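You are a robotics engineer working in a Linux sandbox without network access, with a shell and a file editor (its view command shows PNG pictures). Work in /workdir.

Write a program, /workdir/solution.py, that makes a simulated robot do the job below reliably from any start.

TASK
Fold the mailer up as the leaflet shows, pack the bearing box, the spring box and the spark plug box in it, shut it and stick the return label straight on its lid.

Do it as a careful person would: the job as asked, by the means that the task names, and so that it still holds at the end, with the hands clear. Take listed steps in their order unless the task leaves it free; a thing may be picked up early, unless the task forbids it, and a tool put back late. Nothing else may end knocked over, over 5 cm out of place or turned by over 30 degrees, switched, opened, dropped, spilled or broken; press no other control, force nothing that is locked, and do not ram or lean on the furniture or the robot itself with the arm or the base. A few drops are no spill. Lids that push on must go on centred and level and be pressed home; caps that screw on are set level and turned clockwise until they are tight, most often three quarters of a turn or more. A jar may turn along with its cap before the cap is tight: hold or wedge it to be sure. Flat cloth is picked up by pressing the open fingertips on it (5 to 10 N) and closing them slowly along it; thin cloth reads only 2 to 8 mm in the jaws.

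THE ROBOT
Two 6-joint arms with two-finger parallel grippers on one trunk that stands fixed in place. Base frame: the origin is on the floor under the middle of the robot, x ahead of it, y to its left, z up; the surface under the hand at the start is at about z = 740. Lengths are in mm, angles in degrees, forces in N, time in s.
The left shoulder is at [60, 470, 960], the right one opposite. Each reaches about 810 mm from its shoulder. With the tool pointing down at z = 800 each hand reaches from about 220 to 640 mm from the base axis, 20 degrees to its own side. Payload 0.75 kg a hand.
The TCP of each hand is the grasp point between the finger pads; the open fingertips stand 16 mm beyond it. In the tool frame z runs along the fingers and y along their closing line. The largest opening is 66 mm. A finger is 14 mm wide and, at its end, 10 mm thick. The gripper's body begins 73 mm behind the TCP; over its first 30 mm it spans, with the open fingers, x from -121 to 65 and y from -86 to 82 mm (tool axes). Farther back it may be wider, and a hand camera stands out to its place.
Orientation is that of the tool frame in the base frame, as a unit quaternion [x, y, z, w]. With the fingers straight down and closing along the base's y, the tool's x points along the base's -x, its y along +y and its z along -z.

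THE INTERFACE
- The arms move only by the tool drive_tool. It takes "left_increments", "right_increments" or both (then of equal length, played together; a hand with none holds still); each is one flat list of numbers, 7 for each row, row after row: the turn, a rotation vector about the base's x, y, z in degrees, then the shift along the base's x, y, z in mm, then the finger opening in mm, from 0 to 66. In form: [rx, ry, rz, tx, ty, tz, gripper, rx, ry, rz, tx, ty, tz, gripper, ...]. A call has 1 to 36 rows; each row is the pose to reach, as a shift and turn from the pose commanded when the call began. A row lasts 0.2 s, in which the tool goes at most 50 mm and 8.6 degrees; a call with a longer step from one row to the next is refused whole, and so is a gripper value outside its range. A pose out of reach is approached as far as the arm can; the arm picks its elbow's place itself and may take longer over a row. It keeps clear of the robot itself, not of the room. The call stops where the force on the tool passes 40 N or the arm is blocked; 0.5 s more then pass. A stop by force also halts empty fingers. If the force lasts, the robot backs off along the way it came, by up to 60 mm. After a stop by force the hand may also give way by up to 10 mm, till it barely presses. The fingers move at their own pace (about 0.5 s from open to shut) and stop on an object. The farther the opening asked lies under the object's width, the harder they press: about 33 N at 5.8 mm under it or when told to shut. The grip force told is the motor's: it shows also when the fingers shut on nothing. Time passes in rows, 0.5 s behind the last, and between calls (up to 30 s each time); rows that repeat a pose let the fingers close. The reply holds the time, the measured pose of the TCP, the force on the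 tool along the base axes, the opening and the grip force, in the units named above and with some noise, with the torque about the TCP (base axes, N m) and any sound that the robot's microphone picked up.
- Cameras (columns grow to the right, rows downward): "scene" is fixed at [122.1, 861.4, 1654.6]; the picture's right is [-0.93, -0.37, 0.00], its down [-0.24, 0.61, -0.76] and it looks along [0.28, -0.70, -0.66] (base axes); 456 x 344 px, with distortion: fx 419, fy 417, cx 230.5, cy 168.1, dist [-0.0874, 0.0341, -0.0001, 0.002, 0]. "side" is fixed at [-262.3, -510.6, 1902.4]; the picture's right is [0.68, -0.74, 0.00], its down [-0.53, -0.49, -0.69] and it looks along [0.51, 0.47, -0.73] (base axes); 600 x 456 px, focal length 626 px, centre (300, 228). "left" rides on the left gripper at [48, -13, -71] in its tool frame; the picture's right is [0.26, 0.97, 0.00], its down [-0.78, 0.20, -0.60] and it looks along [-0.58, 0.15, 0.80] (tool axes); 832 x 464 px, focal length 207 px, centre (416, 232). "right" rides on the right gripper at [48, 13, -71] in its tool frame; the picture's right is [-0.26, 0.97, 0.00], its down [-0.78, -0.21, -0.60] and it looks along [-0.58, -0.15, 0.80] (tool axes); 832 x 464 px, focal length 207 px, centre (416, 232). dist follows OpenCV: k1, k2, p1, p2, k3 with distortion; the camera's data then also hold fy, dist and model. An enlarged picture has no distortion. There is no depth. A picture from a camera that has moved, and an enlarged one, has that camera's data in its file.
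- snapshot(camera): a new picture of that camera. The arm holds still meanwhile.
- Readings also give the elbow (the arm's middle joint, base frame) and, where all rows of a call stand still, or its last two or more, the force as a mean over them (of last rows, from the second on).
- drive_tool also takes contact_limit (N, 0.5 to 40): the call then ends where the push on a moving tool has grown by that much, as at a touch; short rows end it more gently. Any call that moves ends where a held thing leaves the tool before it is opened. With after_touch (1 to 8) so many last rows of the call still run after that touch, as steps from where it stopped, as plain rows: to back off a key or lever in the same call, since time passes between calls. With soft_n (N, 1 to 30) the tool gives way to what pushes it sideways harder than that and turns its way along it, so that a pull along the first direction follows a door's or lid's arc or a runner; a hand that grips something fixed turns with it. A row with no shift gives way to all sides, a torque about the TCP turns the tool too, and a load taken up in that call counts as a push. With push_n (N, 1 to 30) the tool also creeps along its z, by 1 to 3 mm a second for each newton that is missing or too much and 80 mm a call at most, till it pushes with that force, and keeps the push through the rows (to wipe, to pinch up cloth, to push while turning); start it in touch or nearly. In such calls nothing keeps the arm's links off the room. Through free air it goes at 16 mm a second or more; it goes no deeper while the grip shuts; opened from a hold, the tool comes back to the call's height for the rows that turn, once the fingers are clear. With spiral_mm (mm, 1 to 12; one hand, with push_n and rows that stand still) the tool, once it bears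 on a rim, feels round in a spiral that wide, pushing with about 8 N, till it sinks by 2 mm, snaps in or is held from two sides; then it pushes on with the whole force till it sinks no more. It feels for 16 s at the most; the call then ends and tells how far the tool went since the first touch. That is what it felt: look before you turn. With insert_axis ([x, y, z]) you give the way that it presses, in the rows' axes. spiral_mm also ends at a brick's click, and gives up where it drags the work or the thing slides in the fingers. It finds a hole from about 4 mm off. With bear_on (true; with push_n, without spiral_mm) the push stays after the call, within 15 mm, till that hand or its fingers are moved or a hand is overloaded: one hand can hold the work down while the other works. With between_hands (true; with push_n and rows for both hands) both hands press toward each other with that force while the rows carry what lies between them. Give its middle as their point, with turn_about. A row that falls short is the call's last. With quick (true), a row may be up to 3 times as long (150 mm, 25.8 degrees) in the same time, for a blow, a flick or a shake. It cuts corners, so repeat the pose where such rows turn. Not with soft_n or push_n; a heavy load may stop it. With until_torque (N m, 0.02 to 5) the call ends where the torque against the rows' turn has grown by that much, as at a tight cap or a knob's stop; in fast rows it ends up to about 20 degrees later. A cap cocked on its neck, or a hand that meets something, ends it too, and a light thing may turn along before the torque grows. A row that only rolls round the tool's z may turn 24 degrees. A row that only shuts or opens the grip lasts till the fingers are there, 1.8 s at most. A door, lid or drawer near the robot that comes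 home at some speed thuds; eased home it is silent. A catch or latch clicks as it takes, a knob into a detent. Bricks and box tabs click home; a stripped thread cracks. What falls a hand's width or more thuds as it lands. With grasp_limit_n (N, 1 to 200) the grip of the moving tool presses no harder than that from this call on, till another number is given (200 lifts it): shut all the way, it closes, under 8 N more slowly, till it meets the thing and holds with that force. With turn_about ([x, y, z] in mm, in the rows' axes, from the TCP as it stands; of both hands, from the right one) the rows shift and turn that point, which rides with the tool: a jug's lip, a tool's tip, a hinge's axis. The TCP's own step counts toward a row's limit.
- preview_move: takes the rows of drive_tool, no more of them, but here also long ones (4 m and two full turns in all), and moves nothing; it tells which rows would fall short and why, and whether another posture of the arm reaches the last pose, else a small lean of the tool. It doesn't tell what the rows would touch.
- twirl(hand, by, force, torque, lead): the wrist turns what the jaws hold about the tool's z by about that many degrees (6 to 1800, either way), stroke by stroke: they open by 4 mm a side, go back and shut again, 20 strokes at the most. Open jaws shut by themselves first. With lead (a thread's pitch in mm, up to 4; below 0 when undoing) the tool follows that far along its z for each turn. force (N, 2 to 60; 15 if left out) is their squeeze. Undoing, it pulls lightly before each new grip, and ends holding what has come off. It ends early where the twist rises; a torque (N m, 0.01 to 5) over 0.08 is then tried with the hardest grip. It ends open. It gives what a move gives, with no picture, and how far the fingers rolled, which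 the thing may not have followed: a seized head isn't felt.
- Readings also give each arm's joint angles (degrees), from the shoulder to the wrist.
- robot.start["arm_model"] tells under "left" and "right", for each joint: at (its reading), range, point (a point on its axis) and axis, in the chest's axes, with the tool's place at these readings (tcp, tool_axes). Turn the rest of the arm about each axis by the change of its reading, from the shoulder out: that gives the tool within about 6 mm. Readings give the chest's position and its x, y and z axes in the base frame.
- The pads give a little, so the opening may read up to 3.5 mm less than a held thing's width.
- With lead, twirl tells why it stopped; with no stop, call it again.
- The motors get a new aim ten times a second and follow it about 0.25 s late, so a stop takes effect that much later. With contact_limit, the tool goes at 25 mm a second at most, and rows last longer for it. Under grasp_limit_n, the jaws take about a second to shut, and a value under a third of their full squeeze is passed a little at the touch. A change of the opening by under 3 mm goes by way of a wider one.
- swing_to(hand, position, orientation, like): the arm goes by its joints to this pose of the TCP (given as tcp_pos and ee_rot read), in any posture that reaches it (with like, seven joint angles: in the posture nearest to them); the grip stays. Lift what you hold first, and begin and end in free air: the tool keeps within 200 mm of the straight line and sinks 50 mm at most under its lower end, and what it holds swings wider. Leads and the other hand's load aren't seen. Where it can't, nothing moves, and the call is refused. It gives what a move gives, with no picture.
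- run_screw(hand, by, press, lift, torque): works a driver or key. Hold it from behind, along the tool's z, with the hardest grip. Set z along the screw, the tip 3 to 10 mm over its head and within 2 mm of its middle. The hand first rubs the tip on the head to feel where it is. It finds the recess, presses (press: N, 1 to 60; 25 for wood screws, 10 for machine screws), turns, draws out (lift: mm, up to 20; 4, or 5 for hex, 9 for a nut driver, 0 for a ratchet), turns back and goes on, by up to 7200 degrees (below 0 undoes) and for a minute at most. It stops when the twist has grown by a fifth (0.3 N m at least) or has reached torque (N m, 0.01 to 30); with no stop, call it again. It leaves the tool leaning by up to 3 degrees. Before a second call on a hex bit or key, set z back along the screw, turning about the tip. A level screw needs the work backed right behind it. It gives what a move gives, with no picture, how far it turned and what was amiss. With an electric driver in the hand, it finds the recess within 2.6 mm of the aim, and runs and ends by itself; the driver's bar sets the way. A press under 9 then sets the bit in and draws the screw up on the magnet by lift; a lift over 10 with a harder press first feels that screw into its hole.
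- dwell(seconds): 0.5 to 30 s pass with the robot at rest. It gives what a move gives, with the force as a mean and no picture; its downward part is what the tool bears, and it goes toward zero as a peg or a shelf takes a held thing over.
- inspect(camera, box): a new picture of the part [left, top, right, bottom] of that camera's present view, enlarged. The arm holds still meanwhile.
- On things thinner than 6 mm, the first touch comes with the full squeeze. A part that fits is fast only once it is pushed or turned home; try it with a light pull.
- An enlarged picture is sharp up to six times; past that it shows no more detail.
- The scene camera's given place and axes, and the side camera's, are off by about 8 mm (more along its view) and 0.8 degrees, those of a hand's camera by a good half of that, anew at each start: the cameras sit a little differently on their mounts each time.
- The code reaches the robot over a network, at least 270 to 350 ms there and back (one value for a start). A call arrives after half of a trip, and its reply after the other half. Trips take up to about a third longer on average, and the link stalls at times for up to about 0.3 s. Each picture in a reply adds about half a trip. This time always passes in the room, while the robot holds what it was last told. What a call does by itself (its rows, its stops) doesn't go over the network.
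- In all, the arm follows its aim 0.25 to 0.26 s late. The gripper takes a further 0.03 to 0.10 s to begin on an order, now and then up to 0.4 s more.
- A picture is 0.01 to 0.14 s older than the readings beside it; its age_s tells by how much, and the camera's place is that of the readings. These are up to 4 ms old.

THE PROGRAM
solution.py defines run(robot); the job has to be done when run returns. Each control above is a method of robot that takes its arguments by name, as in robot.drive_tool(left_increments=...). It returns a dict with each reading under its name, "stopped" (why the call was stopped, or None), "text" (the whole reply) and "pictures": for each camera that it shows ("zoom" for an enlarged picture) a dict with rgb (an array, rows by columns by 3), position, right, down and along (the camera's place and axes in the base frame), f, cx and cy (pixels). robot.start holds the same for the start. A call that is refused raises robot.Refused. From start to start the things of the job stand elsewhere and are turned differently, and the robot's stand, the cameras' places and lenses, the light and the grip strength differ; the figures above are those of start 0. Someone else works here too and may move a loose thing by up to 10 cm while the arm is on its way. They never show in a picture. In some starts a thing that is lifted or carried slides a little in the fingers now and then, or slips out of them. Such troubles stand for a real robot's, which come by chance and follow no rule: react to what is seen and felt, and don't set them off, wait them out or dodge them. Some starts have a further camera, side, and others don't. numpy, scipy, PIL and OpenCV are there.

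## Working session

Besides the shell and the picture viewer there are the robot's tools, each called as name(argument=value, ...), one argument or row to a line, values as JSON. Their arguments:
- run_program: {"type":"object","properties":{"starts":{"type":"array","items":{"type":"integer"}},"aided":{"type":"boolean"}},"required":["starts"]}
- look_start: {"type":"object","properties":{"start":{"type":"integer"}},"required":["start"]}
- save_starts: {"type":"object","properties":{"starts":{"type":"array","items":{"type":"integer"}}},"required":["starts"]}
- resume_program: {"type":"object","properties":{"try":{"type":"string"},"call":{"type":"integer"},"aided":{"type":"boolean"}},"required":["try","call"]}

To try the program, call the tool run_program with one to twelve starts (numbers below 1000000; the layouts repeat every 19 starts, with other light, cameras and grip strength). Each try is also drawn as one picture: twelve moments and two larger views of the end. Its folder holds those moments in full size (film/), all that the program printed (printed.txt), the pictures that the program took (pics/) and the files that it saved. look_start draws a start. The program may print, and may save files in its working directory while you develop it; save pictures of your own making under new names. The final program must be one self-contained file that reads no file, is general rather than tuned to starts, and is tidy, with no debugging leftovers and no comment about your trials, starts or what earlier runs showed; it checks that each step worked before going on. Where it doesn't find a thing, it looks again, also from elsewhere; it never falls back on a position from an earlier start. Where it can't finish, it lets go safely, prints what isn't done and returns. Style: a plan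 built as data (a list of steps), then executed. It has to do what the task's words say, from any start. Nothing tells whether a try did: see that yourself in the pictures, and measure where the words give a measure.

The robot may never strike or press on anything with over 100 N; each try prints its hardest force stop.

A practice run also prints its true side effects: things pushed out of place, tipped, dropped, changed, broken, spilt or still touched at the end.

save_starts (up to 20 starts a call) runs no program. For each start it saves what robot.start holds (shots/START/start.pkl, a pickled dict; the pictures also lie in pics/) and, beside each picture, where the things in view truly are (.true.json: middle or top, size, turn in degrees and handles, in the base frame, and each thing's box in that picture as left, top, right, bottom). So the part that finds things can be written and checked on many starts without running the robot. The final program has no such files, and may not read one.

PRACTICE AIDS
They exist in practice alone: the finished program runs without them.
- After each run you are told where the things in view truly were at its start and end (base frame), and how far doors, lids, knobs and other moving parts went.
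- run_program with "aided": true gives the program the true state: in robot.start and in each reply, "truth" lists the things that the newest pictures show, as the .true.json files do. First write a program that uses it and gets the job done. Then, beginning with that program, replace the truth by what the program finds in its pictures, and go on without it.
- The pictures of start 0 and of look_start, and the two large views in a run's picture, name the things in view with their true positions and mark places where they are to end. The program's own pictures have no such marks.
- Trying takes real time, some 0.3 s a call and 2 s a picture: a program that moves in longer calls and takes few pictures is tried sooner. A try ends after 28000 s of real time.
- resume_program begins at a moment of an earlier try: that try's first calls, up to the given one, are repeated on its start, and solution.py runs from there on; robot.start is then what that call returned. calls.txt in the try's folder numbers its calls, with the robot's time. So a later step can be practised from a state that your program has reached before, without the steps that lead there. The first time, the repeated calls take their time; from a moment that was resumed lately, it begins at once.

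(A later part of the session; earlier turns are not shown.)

```bash
cd /workdir; ls runs/073_start46 | head -60; grep -n "" runs/073_start46/log.txt | tail -120 | cut -c1-260
```

```text
calls.txt
film
film.png
log.txt
looks.pkl
pics
printed.txt
solution.py
state0.pkl
state1.pkl
state10.pkl
state11.pkl
state12.pkl
state13.pkl
state14.pkl
state15.pkl
state16.pkl
state17.pkl
state18.pkl
state19.pkl
state2.pkl
state20.pkl
state21.pkl
state22.pkl
state23.pkl
state24.pkl
state25.pkl
state26.pkl
state27.pkl
state28.pkl
state29.pkl
state3.pkl
state30.pkl
state31.pkl
state32.pkl
state33.pkl
state34.pkl
state4.pkl
state5.pkl
state6.pkl
state7.pkl
state8.pkl
state9.pkl
v
206:== 28 t1129 pack the bearing box
207:        t1138 l[-188,-100,150] e[2,0,0] g24 F6
208:        t1145 l[-212,-65,245] e[1,-1,0] g66 F5 r[216,-45,245] e[-1,0,0] g66 F6
209:    look[93, 94]  [366.1  21.9 -92. ] front=91 back=86 lo=90 li=90 lfe=90 lbe=90 ro=90 ri=90 rfe=90 rbe=90  ERR [-1.4 -0.2 -0.2] 
210:        t1156 l[27,-1,107] e[-1,-1,4] g66 F8
211:    box [94, 95] bearing box [408.8 367.4  82.8] 1.0 [ 4. -6.] 0 z [740.0, 759.0] tilt 0
212:        t1159 l[8,-1,42] e[0,-1,1] g66 F3
213:    box [95, 96] bearing box [408.8 367.6  82.7] 1.0 [ 4. -5.] 0 z [740.0, 759.0] tilt 0
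214:        t1165 l[0,-2,8] e[0,-2,1] g53 F7
215:        t1167 l[18,1,94] e[-1,1,0] g53 F5
216:        t1176 l[-23,-7,103] e[-3,-3,-2] g53 F10
217:        t1181 l[-40,5,14] e[1,0,0] g53 F3
218:        t1185 l[-21,-3,105] e[0,1,0] g65 F4
219:    box [97, 98] bearing box [374.1  62.3  88.1] 1.0 [ 1. -5.] 0 z [743.0, 762.0] tilt 0
220:        t1190 l[-250,-40,130] e[0,0,0] g65 F6
221:== 29 t1190 pack the spring box
222:        t1194 l[-212,-64,245] e[1,-1,0] g65 F5 r[215,-47,244] e[-2,1,-1] g66 F4
223:    look[99, 100]  [366.5  21.5 -92. ] front=91 back=86 lo=90 li=90 lfe=90 lbe=90 ro=90 ri=90 rfe=90 rbe=90  ERR [-1.  -0.6 -0.2] 
224:        t1209 l[26,0,103] e[-1,0,1] g65 F4
225:    box [100, 101] spring box [451.1 522.4 154.1] 1.0 [ 5. -7.] -1 z [740.0, 758.0] tilt 0
226:        t1212 l[10,2,40] e[1,2,0] g65 F6
227:    box [101, 102] spring box [451.5 522.4 153.8] 1.0 [ 6. -7.] -1 z [740.0, 758.0] tilt 0
228:        t1218 l[-2,1,6] e[-2,1,0] g45 F2
229:        t1220 l[21,-2,93] e[2,-2,0] g45 F6
230:        t1235 l[21,-4,105] e[-2,0,0] g45 F9
231:        t1239 l[44,5,13] e[-1,0,1] g45 F10
232:        t1243 l[21,-5,105] e[-1,-1,0] g66 F10
233:    box [103, 104] spring box [368.7 -24.1  -2.2] 1.0 [-0. -5.] -1 z [743.0, 761.0] tilt 0
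234:        t1248 l[-249,-38,129] e[1,2,-1] g66 F7
235:== 30 t1248 pack the spark plug box
236:        t1252 l[-213,-62,244] e[-1,0,-1] g66 F4 r[217,-48,246] e[0,0,1] g66 F1
237:    look[105, 106]  [366.4  21.7 -91.9] front=91 back=86 lo=90 li=90 lfe=90 lbe=90 ro=90 ri=90 rfe=90 rbe=90  ERR [-1.1 -0.5 -0.2] 
238:        t1259 l[-30,1,108] e[-2,1,2] g66 F3
239:    box [106, 107] spark plug box [320.  413.2  90.5] 1.0 [ 4. -5.] 0 z [740.0, 762.0] tilt 0
240:        t1263 l[-8,1,47] e[0,1,3] g66 F4
241:    box [107, 108] spark plug box [311.  475.7  90.2] 0.73 [ 5. -3.] -1 z [740.0, 762.0] tilt 0
242:        t1266 l[319,390,831] e[-1,-1,-1] g66 F5
243:        t1269 l[-27,0,106] e[1,0,0] g66 F6
244:    box [108, 109] spark plug box [311.  474.3  90.5] 1.0 [ 5. -5.] -1 z [740.0, 762.0] tilt 0
245:        t1272 l[-8,-1,44] e[0,-1,0] g66 F4
246:    box [109, 110] spark plug box [310.9 474.4  90.5] 1.0 [ 5. -5.] 0 z [740.0, 762.0] tilt 0
247:        t1278 l[1,0,8] e[1,0,-2] g23 F5
248:        t1280 l[-19,2,95] e[1,2,-2] g23 F6
249:        t1288 l[2,-7,105] e[0,-3,0] g23 F9
250:        t1292 l[4,7,23] e[0,1,3] g23 F10
251:        t1296 l[3,-3,107] e[1,1,2] g66 F4
252:    box [111, 112] spark plug box [372.7  14.4  -1.6] 1.0 [ 1. -7.] -1 z [743.0, 765.0] tilt 0
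253:        t1301 l[-251,-40,131] e[-1,0,1] g66 F7
254:== 31 t1301 fold the right wing in
255:        t1305 l[-212,-62,244] e[1,0,-1] g66 F5 r[217,-47,246] e[1,0,1] g66 F2
256:    look[113, 114]  [366.4  21.4 -92. ] front=91 back=87 lo=90 li=90 lfe=90 lbe=90 ro=90 ri=90 rfe=90 rbe=90  ERR [-1.2 -0.9 -0.1] 
257:        t1321 l[-32,-58,46] e[0,-2,1] g3 F18
258:        t1323 r[217,-48,246] e[1,-1,1] g66 F2
259:        t1329 r[199,-123,274] e[0,0,-1] g66 F7
260:    look[115, 116]  [365.5  21.4 -92.1] front=90 back=87 lo=90 li=90 lfe=90 lbe=90 ro=90 ri=90 rfe=90 rbe=90  ERR [ 0.  -0.6 -0.3] 
261:        t1344 r[66,41,123] e[2,2,-1] F9
262:        t1364 r[180,25,193] e[1,-2,0] F6
263:        t1367 r[217,-48,244] e[0,-1,-1] g66 F4
264:        t1374 r[198,-122,276] e[-2,1,1] g66 F8
265:    look[117, 118]  [365.7  21.8 -92. ] front=90 back=91 lo=90 li=90 lfe=90 lbe=90 ro=90 ri=90 rfe=90 rbe=90 rw=97  ERR [ 0.2 -0.7 -0.2] 
266:== 32 t1375 fold the left wing in
267:        t1382 l[-188,-102,149] e[2,-2,-1] g24 F7
268:        t1390 l[-211,-64,245] e[2,-1,0] g65 F4 r[217,-47,244] e[0,0,-1] g66 F5
269:    look[119, 120]  [364.7  21.9 -91.7] front=91 back=90 lo=90 li=90 lfe=90 lbe=90 ro=90 ri=90 rfe=90 rbe=90 rw=97  ERR [-1.3 -0.2 -0.1] 
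270:        t1407 r[28,-57,44] e[0,0,-1] g3 F18
271:        t1408 l[-212,-62,246] e[1,-1,1] g65 F6
272:        t1415 l[-190,-135,275] e[1,1,0] g65 F7
273:    look[121, 122]  [364.1  21.3 -91.8] front=90 back=91 lo=90 li=90 lfe=90 lbe=90 ro=90 ri=90 rfe=90 rbe=90 rw=97  ERR [-0.  -0.9  0.4] 
274:        t1430 l[-66,33,123] e[-2,2,0] F8
275:        t1450 l[-179,20,190] e[1,1,-1] F5
276:        t1452 l[-213,-61,245] e[0,1,0] g66 F5
277:        t1459 l[-189,-136,276] e[2,0,1] g66 F6
278:    look[123, 124]  [363.9  20.2 -92. ] front=90 back=91 lo=90 li=90 lfe=90 lbe=90 lw=93 ro=90 ri=90 rfe=90 rbe=90 rw=97  ERR [-0.1 -1.   0.1] 
279:== 33 t1460 crease the tuck
280:        t1468 r[188,-100,150] e[-2,0,0] g24 F7
281:        t1478 l[-212,-63,246] e[1,0,1] g66 F3 r[217,-49,241] e[0,-2,-4] g66 F4
282:    look[125, 126]  [362.8  20.7 -92.2] front=91 back=91 lo=90 li=90 lfe=90 lbe=90 lw=93 ro=90 ri=90 rfe=90 rbe=90 rw=97  ERR [-1.1 -0.7 -0.1] 
283:        t1490 r[106,-2,61] e[3,-2,-7] F17
284:        t1491 l[-213,-63,244] e[0,0,-1] g66 F6
285:        t1498 l[-188,-136,275] e[2,2,0] g66 F6
286:    look[127, 128]  [363.9  20.3 -92.1] front=90 back=91 lo=90 li=90 lfe=90 lbe=90 lw=93 ro=90 ri=90 rfe=90 rbe=90 rw=97  ERR [ 0.1 -1.1 -0. ] 
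287:        t1512 l[23,43,175] e[1,-1,2] g8 F10
288:      t1520 stopped in row 3 (left hand): the held thing left the tool; the commanded pose is now the measured one
289:      t1523 stopped in row 3 (left hand): the held thing left the tool; the commanded pose is now the measured one
290:        t1530 l[-8,-8,221] e[1,0,-2] g30 F8
291:        t1534 l[-211,-62,246] e[2,1,1] g66 F7
292:        t1541 l[-190,-135,274] e[0,2,-1] g66 F6
293:    look[129, 130]  [370.6  22.5 -91.1] front=90 back=91 lid=2 tuck=51 lo=90 li=90 lfe=90 lbe=90 lw=93 ro=90 ri=90 rfe=90 rbe=90 rw=96  ERR [ 0.  -1.2 -0.3] 
294:== 34 t1542 shut the lid
295:        t1552 l[27,71,208] e[1,1,1] g66 F13
296:        t1559 l[46,-27,84] e[0,3,2] g38 F5 r[114,-29,37] e[9,-19,-31] F2
297:        t1563 l[43,-54,67] e[1,2,5] g66 F22 r[114,-15,44] e[9,-5,-23] F4
298:        t1581 l[41,-55,123] e[-1,1,0] g66 F4 r[111,-19,46] e[7,-10,-21] F2
299:        t1585 l[-212,-60,244] e[2,-1,-1] g66 F6
300:        t1592 l[-193,-134,274] e[0,-1,-1] g66 F6
301:    look[131, 132]  [389.9  17.  -92. ] front=90 back=93 lid=54 tuck=43 lo=90 li=90 lfe=90 lbe=90 lw=94 ro=90 ri=90 rfe=90 rbe=90 rw=96  ERR [-0.6 -1.7  0.1] 
302:        t1603 l[45,-40,137] e[-1,0,1] g66 F9
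303:        t1610 l[45,-24,86] e[-2,7,3] g36 F4 r[108,-47,39] e[8,-19,-29] F1
304:        t1614 l[42,-54,66] e[0,2,5] g66 F23 r[109,-32,45] e[9,-4,-22] F4
305:        t1632 l[42,-55,122] e[0,1,-1] g66 F4 r[108,-39,46] e[7,-12,-21] F0
306:        t1636 l[-211,-61,245] e[2,1,0] g66 F6
307:        t1642 l[-189,-136,276] e[2,1,1] g66 F7
308:    look[133, 134]  [400.3  17.5 -90.8] front=91 back=92 lid=54 tuck=42 lo=90 li=90 lfe=90 lbe=90 lw=95 ro=90 ri=90 rfe=90 rbe=90 rw=96  ERR [-0.3 -1.5  0. ] 
309:        t1653 l[47,-40,137] e[1,0,1] g66 F9
310:        t1660 l[45,-25,85] e[-2,5,3] g37 F4 r[107,-58,39] e[7,-18,-28] F3
311:        t1664 l[44,-55,67] e[2,1,5] g66 F20 r[108,-48,42] e[8,-8,-25] F5
312:        t1682 l[42,-55,124] e[0,2,1] g66 F4 r[107,-51,45] e[6,-11,-23] F1
313:        t1686 l[-211,-57,246] e[3,1,1] g66 F7
314:        t1692 l[-192,-131,275] e[1,1,0] g66 F6
315:    look[135, 136]  [412.5  15.1 -87.4] front=91 back=92 lid=54 tuck=42 lo=90 li=90 lfe=90 lbe=90 lw=95 ro=90 ri=90 rfe=90 rbe=90 rw=96  ERR [-0.3 -1.8  0.1] 
316:        t1702 l[48,-42,138] e[1,-2,2] g66 F11
317:        t1709 l[46,-24,85] e[0,6,2] g36 F4 r[100,-77,38] e[6,-19,-29] F1
318:        t1713 l[44,-55,66] e[2,2,5] g66 F22 r[103,-63,44] e[8,-5,-23] F3
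319:        t1731 l[41,-54,124] e[-1,2,1] g66 F4 r[101,-69,47] e[6,-11,-21] F3
320:        t1735 l[-216,-46,246] e[1,-1,1] g66 F7
321:        t1741 l[-199,-120,275] e[1,1,0] g66 F6
322:    look[137, 138]  [424.3  12.  -82.9] front=91 back=92 lid=54 tuck=42 lo=90 li=90 lfe=90 lbe=90 lw=95 ro=90 ri=90 rfe=90 rbe=90 rw=96  ERR [ 0.  -1.6  0.1] 
323:FAILED it does not stay
324:        t1748 r[188,-23,140] e[-2,2,0] F7
325:        t1752 l[441,324,1070] e[-2,-2,1] g66 F9 r[443,-326,1071] e[1,0,1] g66 F5
```

```bash
cd /workdir; cat s/e_pack.py
```

```text
# ---------------------------------------------------------------- packing and shutting

SLOTS = {'bearing box': (-41, 7, 0), 'spring box': (45, -7, 0), 'spark plug box': (4, 0, 7)}
PACKING_LEAN, ANY_LEAN = [-16], [-33, -16, 0, 16, 30]


def grip_point(name):
    return Z * (BOXES[name][2] - 12)


def grip_opening(name):
    return min(66, BOXES[name][1] + 26)


class Packing(Folding):
    """The left hand moves the boxes. A grip is the tool's axes in the box's frame, whose x runs along the box."""

    def other_boxes(self, name):
        return [place.out(box_body(other)) for other, place in self.boxes.items() if other != name]

    def in_tray(self, name):
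        return (abs(self.mailer.into(self.boxes[name].origin)[:2]) < (85, 42)).all() and bool(self.locked)

    def grip_room(self, name, place, grip):
        """How much room the left arm has to come down on a box that lies at this place."""
        p, R = place.out(grip_point(name)), place.R @ grip
        marks = [p - R[:, 2] * 100, p]
        if not self.m.can('left', WORLD, [Key(marks[0], R, swing=True, rows=1), *map(Key, marks)]):
            return -1
        others = self.other_boxes(name) + [self.mailer.out(slab) for slab in self.standing()]
        return min(self.room('left', mark, R, grip_opening(name), others) for mark in marks)

    def best_grip(self, name, place, leans):
        """The grip with the most room, and that room."""
        length, width, _ = BOXES[name]
        options = [(turn(Z * a) @ aim(lean(tilt, 0), X), abs(tilt) / 20)
                   for a in range(0, 360, 90 if length == width else 180) for tilt in leans]
        rated = [(grip, self.grip_room(name, place, grip), cost) for grip, cost in options]
        return max(rated, key=lambda option: min(option[1], 18) - option[2] + option[1] / 100)[:2]

    def seek(self, name):
        """Look for a box all over the table."""
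        x, y, _ = self.mailer.origin
        self.find_box(name, self.overview() + self.shoot_from(left=(480, 330, 330, 0, (560, 260)), right=FAR_EYES[0])
                      + self.shoot_from(left=(x - 40, y + 60, 330, -90, (x, y + 60))))

    def sight(self, name, place, slack):
        """Where the box is, if the left hand sees it near this place; else the hand draws back and it is sought."""
        try:
            seen = self.find_box(name, self.shoot('left'))
        except Failed:
            seen = 0
        shift = place.into(self.boxes[name].origin)[:2]
        spin = wrap(self.boxes[name].yaw - place.yaw, 90 if name == 'bearing box' else 180)
        if seen > 0.5 and np.linalg.norm(shift) < slack and abs(spin) < slack:
            return place.moved(*shift, spin)
        self.go(WORLD, left=[Key(self.m.arms['left'].tips()[0] - self.m.arms['left'].tips()[1][:, 2] * 50)])
        if seen <= 0.5:
            self.seek(name)
        return None

    def fetch(self, name):
        """Draw a box that is hard to grip to a better place, under one fingertip."""
        start, corners, others = self.boxes[name], filled([box_body(name)]), self.other_boxes(name)
        about = [*others, self.leaflet.out(LEAFLET), *map(self.mailer.out, self.standing(0))]
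        inward, top, options = unit((SHOULDER['left'] - start.origin) * (1, 1, 0)), Z * (BOXES[name][2] + 3), []
        for way, far in itertools.product(map(polar, range(90, 271, 30)), (45, 80)):
            places = [Frame(*(start.origin + way * d)[:2], start.yaw) for d in np.linspace(12, far, 5)]
            if min(distance(place.out(corners), about) for place in places) > 6:
                options += [(self.best_grip(name, places[-1], ANY_LEAN)[1], way, far)]
        for _, way, far in sorted(options, key=lambda option: -option[0]):
            for R in (aim(inward * sind(tilt) + Z * cosd(tilt), inward) for tilt in (20, 32, 44)):
                p = start.origin + top - way * 5
                marks = [p - R[:, 2] * 100, p, p + way * far, p + way * far - R[:, 2] * 100]
                if (min(self.room('left', mark, R, 0, others) for mark in marks) > 6
                        and self.m.can('left', WORLD, [Key(marks[0], R, swing=True), *map(Key, marks)])):
                    return self.draw(name, p - start.origin, R, way, far)

    def draw(self, name, p, R, way, far):
        self.go(WORLD, left=[Key(self.boxes[name].origin + p - R[:, 2] * 100, R, 66, swing=True)])
        place = self.sight(name, self.boxes[name], 15)
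        if place:
            p, pull = place.origin + p, way * 4 - Z * 7
            self.go(WORLD, left=[Key(p + Z * 12, grip=0), Key(p, rows=2), Key(p, push=-Z * 7, rows=3), Key(push=pull, rows=2),
                                 Key(p + way * far, push=pull, rows=far // 5), Key(rows=3), Key(p + way * far + Z * 15),
                                 Key(p + way * far - R[:, 2] * 100, grip=66)])
            self.find_box(name, self.shoot('left'))

    def pick(self, name, leans):
        """Lift a box; tells the grip."""
        p, opening = grip_point(name), grip_opening(name)
        for _ in range(5):
            place = self.boxes[name]
            grip, room = self.best_grip(name, place, leans)
            if room < 2:
                raise Failed(f'the {name} is out of reach')
            self.go(place, left=[Key(p - grip[:, 2] * 100, grip, 66, swing=True)])
            place = self.sight(name, place, 15)
            if place:
                self.go(place, left=[Key(p - grip[:, 2] * 30 + Z * 5, grip)])
                place = self.sight(name, place, 6)
            if place:
                break
        else:
            raise Failed(f'the {name} is not clearly seen')
        self.go(place, left=[Key(p - grip[:, 2] * 25, grip, opening, rows=2), Key(p, rows=3), Key(p, grip=0, rows=4), Key(rows=2)])
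        self.check_grip(name)
        self.loads['left'] = name, grip
        self.go(place, True, left=[Key(p + Z * 20, rows=2), Key(p - grip[:, 2] * 70 + Z * 20)])
        self.check_grip(name)
        return grip

    def grips(self, name):
        return -6 < self.m.opening('left') - BOXES[name][1] < 4

    def check_grip(self, name):
        if not self.grips(name):
            raise Failed(f'the {name} is not between the jaws')

    def set_down(self, place):
        name, grip = self.loads['left']
        p = grip_point(name)
        self.go(place, True, left=[Key(p - grip[:, 2] * 70 + Z * 20, grip, swing=True), Key(p + Z * 20), Key(p + Z, rows=3)])
        self.check_grip(name)
        del self.loads['left']
        self.go(place, left=[Key(grip=grip_opening(name), rows=3), Key(rows=1), Key(p - grip[:, 2] * 30), Key(p - grip[:, 2] * 100, grip=66)])
        self.find_box(name, self.shoot('left'))

    def put_back(self):
        """A box that is still between the jaws goes back to where it was taken from."""
        name, p = self.loads['left'][0], self.m.arms['left'].tips()[0]
        if self.grips(name):
            self.go(WORLD, True, left=[Key((*p[:2], max(p[2], TABLE + 105)))])
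            self.set_down(self.boxes[name])
        self.loads.pop('left', None)

    def sweep(self):
        """Convex bodies round all places that the blank and the hands at work on it will pass."""
        blank = np.vstack(OUTLINES)
        parts = [place.out(blank) for place in [*self.glide(self.station('back'), 1, 9), self.station('ears')]]
        parts += [self.station(stage).out(np.vstack([blank, room])) for stage, room in (('front', FLAP_ROOM), ('tray', EAR_ROOM))]
        return [np.vstack([corners - Z * 80, corners + Z * 80]) for corners in parts]

    def well_placed(self, name, place, zone, room=5):
        return ((not zone or distance(place.out(filled([box_body(name)])), zone) > 15 + room)
                and self.best_grip(name, place, PACKING_LEAN)[1] > room)

    def set_aside(self, name, zone=()):
        """Unless a box lies clear of the zone and can be gripped for packing, move it to the nearest place where it does."""
        if self.tries:
            self.seek(name)
        for _ in range(3):
            if not self.in_tray(name) and self.best_grip(name, self.boxes[name], ANY_LEAN)[1] < 8:
                self.fetch(name)
        if self.in_tray(name) or self.well_placed(name, self.boxes[name], zone):
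            return
        grip = self.pick(name, ANY_LEAN)
        start, corners, others = self.boxes[name], filled([box_body(name)]), self.other_boxes(name)

        def gap(place):
            return distance(place.out(corners), others)
        places = [Frame(*p) for p in itertools.product(range(320, 590, 25), range(360, 536, 25), range(0, 360, 45))
                  if p[1] <= max(460, self.leaflet.origin[1] + 430)]
        for place in sorted(places, key=lambda place: np.linalg.norm(place.origin - start.origin) - 5 * min(gap(place), 60)):
            if (gap(place) > 22 and self.leaflet.into(place.out(corners))[:, 1].min() > -430
                    and self.grip_room(name, place, grip) > 7 and self.well_placed(name, place, zone, 10)):
                return self.set_down(place)
        raise Failed(f'there is no room for the {name}')

    def make_room(self, name):
        self.set_aside(name, self.sweep())

    def pack(self, name):
        """Lower a box into the tray, allowing for how far it has slid in the jaws."""
        self.set_aside(name)
        if self.in_tray(name):
            return
        self.pick(name, PACKING_LEAN)
        (x, tilt, drop), width = SLOTS[name], BOXES[name][1]
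        R = turn(Y * tilt) @ turn(Z * 90) @ aim(lean(PACKING_LEAN[0], 0), X)
        p, above = vec(x, 4, CARD + drop + abs(sind(tilt)) * width / 2) + grip_point(name), vec(x / 2, -4, 105)
        self.go(None, True, left=[Key((-300, -50, 130), R, swing=True), Key(above)])
        self.check_grip(name)
        held = self.mailer.moved(*above[:2], 90, above[2] - grip_point(name)[2])
        found, seen = measure(self.shoot('left'), name, box_body(name) @ turn(X * tilt).T, held)
        p -= Y * held.into(found.origin)[0] * (seen > 0.25)
        self.go(None, True, left=[Key(p + (-x / 10, 0, 25)), Key(p, rows=4)])
        del self.loads['left']
        self.go(left=[Key(rows=1), Key(grip=width + 7, rows=3), Key(rows=1), Key(p + (-x / 8, 0, 30), rows=3), Key(above), Key(grip=66, rows=3)])
        self.find_box(name, self.shoot('left'))
        self.go(left=[Key((-250, -40, 130))])
        if not self.in_tray(name):
            raise Failed(f'the {name} is not in the tray')


class Shutting(Packing):
    """The lid goes down with its wings and its tuck inside."""

    def fold_wing(self, hand):
        s, wing = SIDE[hand], f'{hand} wing'
        poses = {0: (1, 27, -4), 80: (-15, 42, -5), 156: (-25, 36, -15)}

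        def key(a, gap=0, **how):
            flex = 0 if gap else 6 * cosd(a) * min(a / 15, 1)
            return self.bear(wing, {**self.angles, 'lid': self.angles['lid'] + flex, wing: a}, (s * 132, 176),
                             slant(*along(a, poses), s), gap, force=3, **how)
        self.push_over(hand, key, self.angles[wing], 146)

    def crease_tuck(self):
        """Slip the jaws over the tuck and turn them about its hinge."""
        def key(a, grip, back=0, rows=2, swing=False):
            Rf, tf = fold_up({**self.angles, 'tuck': a})['tuck']
            body = Rf @ polar(122 - a * 0.15)
            return Key(Rf @ vec(22, 240, CARD / 2) + tf + body * back, aim(body, -X), grip, rows=rows, swing=swing)
        rest = self.angles['tuck']
        self.go(left=[key(rest, 44, 75, None, True), key(rest, 44, rows=5), key(rest, 7, rows=3)]
                + [key(a, 7) for a in np.linspace(rest, 94, 11)])
        self.m.wait(6)
        self.go(left=[key(a, 7, rows=1) for a in np.linspace(88, 52, 8)] + [key(52, 30, rows=3), key(52, 30, 75, 4)])

    def tuck_key(self, lid, tuck, reach, force, tilt, grip, side=0, gap=0, rows=2):
        """The front fingertip bears on the tuck, `reach` from its hinge; the other one stands over the lid."""
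        back = np.interp(tuck, (75, 95), (91, 84.5))
        Rf, tf = fold_up({'back': back, 'lid': lid + 90 - back, 'tuck': tuck})['tuck']
        R, normal = aim(lean(side, tilt), -X), Rf[:, 2]
        front = -np.sign(R[1, 1])
        edge = vec(5 * np.tanh(8 * normal @ R[:, 0]), front * (grip / 2 + 7 * np.clip(front * 8 * normal @ R[:, 1], 0, 1)), 0)
        return Key(Rf @ vec(np.interp(lid, (0, 50), (20, 42)), 229.5 + reach, -gap) + tf, R, grip, normal * force, rows, edge)

    def lid_key(self, lid, tilt, grip, force=1, drag=0, gap=0, rows=2):
        """The rear fingertip bears on the lid."""
        Rf, tf = fold_up({'back': 86, 'lid': lid + 4})['lid']
        R = aim(lean(-22, tilt), -X)
        return Key(Rf @ vec(42, 204, -gap) + tf, R, grip, Rf[:, 2] * force + Rf[:, 1] * drag, rows, (0, np.sign(R[1, 1]) * grip / 2, 0))

    def shut(self):
        """With the jaws astride the corner of lid and tuck, bring the tuck down behind the front wall; press the lid home."""
        lid, tuck = self.angles['back'] + self.angles['lid'] - 90, self.angles['tuck']
        start = self.tuck_key(lid, tuck, 35, 0, 5, 66, -28, gap=15, rows=None)
        self.go(left=[Key(start.p + (0, -25, 45), start.R, 66, at=start.at, swing=True), start])
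        path = [(lid, tuck, 35, 0, 5, 66, -28), (13, 64, 35, 2.5, 0, 66, -26), (30, 74, 34, 3.5, -12, 66, -24),
                (45, 90, 33, 5, -24, 48, -22), (55, 107, 33, 6, -30, 37, -22), (69, 103, 32, 4.5, -28, 37, -22)]
        self.both('left', [self.tuck_key(*row) for a, b in zip(path, path[1:]) for row in np.linspace(a, b, 4)[1:]], -4 * X)
        self.both('left', [self.lid_key(71, -12, 44, rows=3), self.lid_key(74, -5, 66, rows=3)]
                  + [self.lid_key(a, -5, 66, 3) for a in (79, 84, 89)] + [self.lid_key(91, -5, 66, 12, 5, rows=4)], -4 * X)
        self.m.wait(15)
        self.both('left', [self.lid_key(90, -5, 66, 0, gap=gap) for gap in (0, 10, 60)], -4 * X)
```

```bash
cd /workdir; cat s/b_bot.py
```

```text
# ---------------------------------------------------------------- moving

class Key:
    """A pose to pass through, in the frame of the move.

    p: where the point `at` (tool axes, from between the fingertips) goes; R: tool axes; grip: the opening;
    push: the force that the fingertips exert; rows: how long it takes; swing: go there by the joints.
    """

    def __init__(self, p=None, R=None, grip=None, push=(0, 0, 0), rows=None, at=(0, 0, 0), swing=False):
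        self.p, self.R, self.grip, self.push = p, R, grip, vec(push)
        self.rows, self.at, self.swing = rows, vec(at), swing


class Arm:
    """What is known of one arm: the errors of its readings, and what it was last told."""

    def __init__(self, hand):
        self.hand, self.offset, self.trail = hand, np.zeros(6), np.zeros(6)
        self.command = self.q = self.push = self.grip = self.adrift = None

    def read(self, reply):
        """The joint angles as the motors read them."""
        h = self.hand
        near = np.radians(np.delete(reply[h + '_joint angles'], 2)) * SENSE[h]
        q = inverse(h, vec(reply[h + '_tcp_pos']), Rotation.from_quat(reply[h + '_ee_rot']).as_matrix(), near)
        return near if q is None else q

    def tips(self, q=None):
        """The point between the fingertips and the tool axes; by default where they were last sent."""
        p, R = forward(self.hand, self.q if q is None else q)
        return p + R[:, 2] * TIP, R

    def ease(self, frame, keys, q):
        """The least leeway of the joints on the way from q through these keys."""
        try:
            return min(leeway(q), *(leeway(row[0]) for row in self.route(frame, [Key(), *keys], q)))
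        except Failed:
            return -1

    def route(self, frame, keys, q=None, count=None):
        """Joint angles, push and opening for each row through these keys, or through the first few of them."""
        h, q, push, grip, rows = self.hand, self.q if q is None else q, self.push, self.grip, []
        for i, key in enumerate(keys[:count]):
            p0, R0 = self.tips(q)
            R1 = R0 if key.R is None else frame.R @ key.R
            p1 = p0 if key.p is None else frame.out(key.p) - R1 @ key.at
            push1, grip1, q0 = frame.R @ key.push, grip if key.grip is None else key.grip, q
            if key.swing:
                q1 = max(postures(h, p1 - R1[:, 2] * TIP, R1), default=None,
                         key=lambda q: min(self.ease(frame, keys[i + 1:], q), 12))
                if leeway(q1) < 0:
                    raise Failed(f'the {h} hand cannot reach {np.round(p1)}')
                n = key.rows or int(np.degrees(abs(q1 - q0) * vec(0.25, 0.25, 0.2, 0.14, 0.16, 0.13)).max() * 1.3) + 2
            else:
                spin = rotvec(R1 @ R0.T)
                n = key.rows or int(max(np.linalg.norm(p1 - p0) / 25, np.linalg.norm(spin) / 5)) + 1
            for t in np.arange(1, n + 1) / n:
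                if key.swing:
                    q = raised(h, q0 + (q1 - q0) * t, lowest(h, q0)[2] * (1 - t) + lowest(h, q1)[2] * t)
                else:
                    R = turn(spin * t) @ R0
                    near, q = q, inverse(h, p0 + (p1 - p0) * t - R[:, 2] * TIP, R, q)
                    if leeway(q) < 0 or abs(q - near).max() > 1:
                        raise Failed(f'the {h} hand cannot go straight to {np.round(p1)}')
                rows.append((q, push + (push1 - push) * t, grip + (grip1 - grip) * t if key.rows else grip1))
            push, grip = push1, grip1
        return rows

    def advance(self, q, push, grip):
        """The pose and opening to command so that the soft joints come to rest at q."""
        h = self.hand
        load = give(h, q, push)
        self.trail = np.clip(self.trail + np.degrees(q + load - self.q - give(h, q, self.push)) / 0.08, -1, 1)
        self.q, self.push, self.grip = q, push, grip
        sag, play = droop(h, q)
        return (*forward(h, q - self.offset - sag + play * self.trail + load), grip)


class Motion:
    """Both arms, driven in true coordinates."""

    def __init__(self, robot):
        self.robot, self.reply, self.heard = robot, robot.start, ''
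        self.arms = {h: Arm(h) for h in HANDS}

    def anchor(self, hand):
        """Make the command known by aiming the arm at where it stands."""
        arm = self.arms[hand]
        q = arm.read(self.reply)
        p, R = arm.command = forward(hand, q - droop(hand, q)[0])
        try:
            self.reply = self.robot.swing_to(hand=hand, position=list(p), orientation=list(Rotation.from_matrix(R).as_quat()),
                                             like=self.reply[hand + '_joint angles'])
            arm.adrift = False
        except self.robot.Refused:
            arm.adrift = True
        return q

    def settle(self, hand):
        """Start afresh from where the arm stands."""
        arm = self.arms[hand]
        arm.q, arm.push, arm.trail = self.anchor(hand) + arm.offset, np.zeros(3), np.zeros(6)
        if arm.grip is None:
            arm.grip = float(np.clip(self.reply[hand + '_opening'], 0, 66))

    def verify(self, hand):
        """In free air: start afresh if the arm is not where it was sent."""
        arm = self.arms[hand]
        q = arm.read(self.reply) + arm.offset
        if arm.adrift or np.linalg.norm(arm.tips(q)[0] - arm.tips()[0]) > 6 or abs(q - arm.q).max() > 0.3:
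            self.settle(hand)

    def measured(self, hand):
        arm = self.arms[hand]
        return arm.tips(arm.read(self.reply) + arm.offset)

    def bodies(self, hand):
        """The convex parts of the gripper and the arm, where the readings put them."""
        p, R, joints, _ = chain(hand, self.arms[hand].read(self.reply))
        cube = block(*[(-42, 42)] * 3)
        return ([p + (part + Z * TIP) @ R.T for part in gripper_parts(self.opening(hand))]
                + [np.vstack([joints[i] + cube, joints[i + 1] + cube]) for i in (1, 2)])

    def opening(self, hand):
        return self.reply[hand + '_opening']

    def can(self, hand, frame, keys):
        try:
            return bool(self.arms[hand].route(frame, keys))
        except Failed:
            return False

    def go(self, frame, keys, carrying=False):
        """Play the keys of one hand or both together. After an opening swing, make sure of where the arm has got to."""
        routes, self.heard = {h: self.arms[h].route(frame, k) for h, k in keys.items()}, ''
        swings = {h: self.arms[h].route(frame, k, count=1) for h, k in keys.items() if k[0].swing}
        if swings:
            self.play(swings, carrying)
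            for h in swings:
                self.verify(h)
            routes = {h: self.arms[h].route(frame, k[k[0].swing:]) for h, k in keys.items() if k[k[0].swing:]}
        if routes:
            self.play(routes, carrying)

    def play(self, routes, carrying):
        """Unless carrying, what leaves the jaws is no reason to stop."""
        rows = [{h: self.arms[h].advance(*r[min(i, len(r) - 1)]) for h, r in routes.items()}
                for i in range(max(map(len, routes.values())))]
        while rows:
            rows = self.paced(rows)
            count = -(-len(rows) // -(-len(rows) // 36))
            why = self.send(rows[:count])
            if why and not carrying and 'left the tool' in why:
                count = int(re.search(r'row (\d+)', why)[1]) - 1
                idle = {h: (*arm.command, arm.grip) for h, arm in self.arms.items()}
                rows = [{**idle, **row} for row in rows]
                for h in HANDS:
                    self.anchor(h)
            elif why:
                for h in HANDS:
                    self.settle(h)
                raise Failed(why)
            rows = rows[count:]

    def paced(self, rows):
        """The rows, with more put in wherever a step would be too long."""
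        last, paced = {h: self.arms[h].command for h in rows[0]}, []
        for row in rows:
            steps = {h: (p - last[h][0], rotvec(R @ last[h][1].T)) for h, (p, R, _) in row.items()}
            n = int(max(max(np.linalg.norm(d) / 49, np.linalg.norm(r) / 8.5) for d, r in steps.values())) + 1
            paced += [{h: (last[h][0] + d * t, turn(r * t) @ last[h][1], row[h][2]) for h, (d, r) in steps.items()}
                      for t in np.arange(1, n + 1) / n]
            last = row
        return paced

    def send(self, rows):
        """One call; tells why it ended early, if it did."""
        increments = {}
        for h in rows[0]:
            p0, R0 = self.arms[h].command
            increments[h + '_increments'] = [float(v) for p, R, grip in (row[h] for row in rows)
                                             for v in (*rotvec(R @ R0.T), *(p - p0), grip)]
            self.arms[h].command = rows[-1][h][:2]
        self.reply = self.robot.drive_tool(**increments)
        lines = self.reply['text'].splitlines()
        self.heard += ''.join(line for line in lines if line.startswith('heard'))
        return self.reply['stopped'] or next((line for line in lines if 'out of reach' in line), None)

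    def wait(self, seconds):
        self.reply = self.robot.dwell(seconds=seconds)
```

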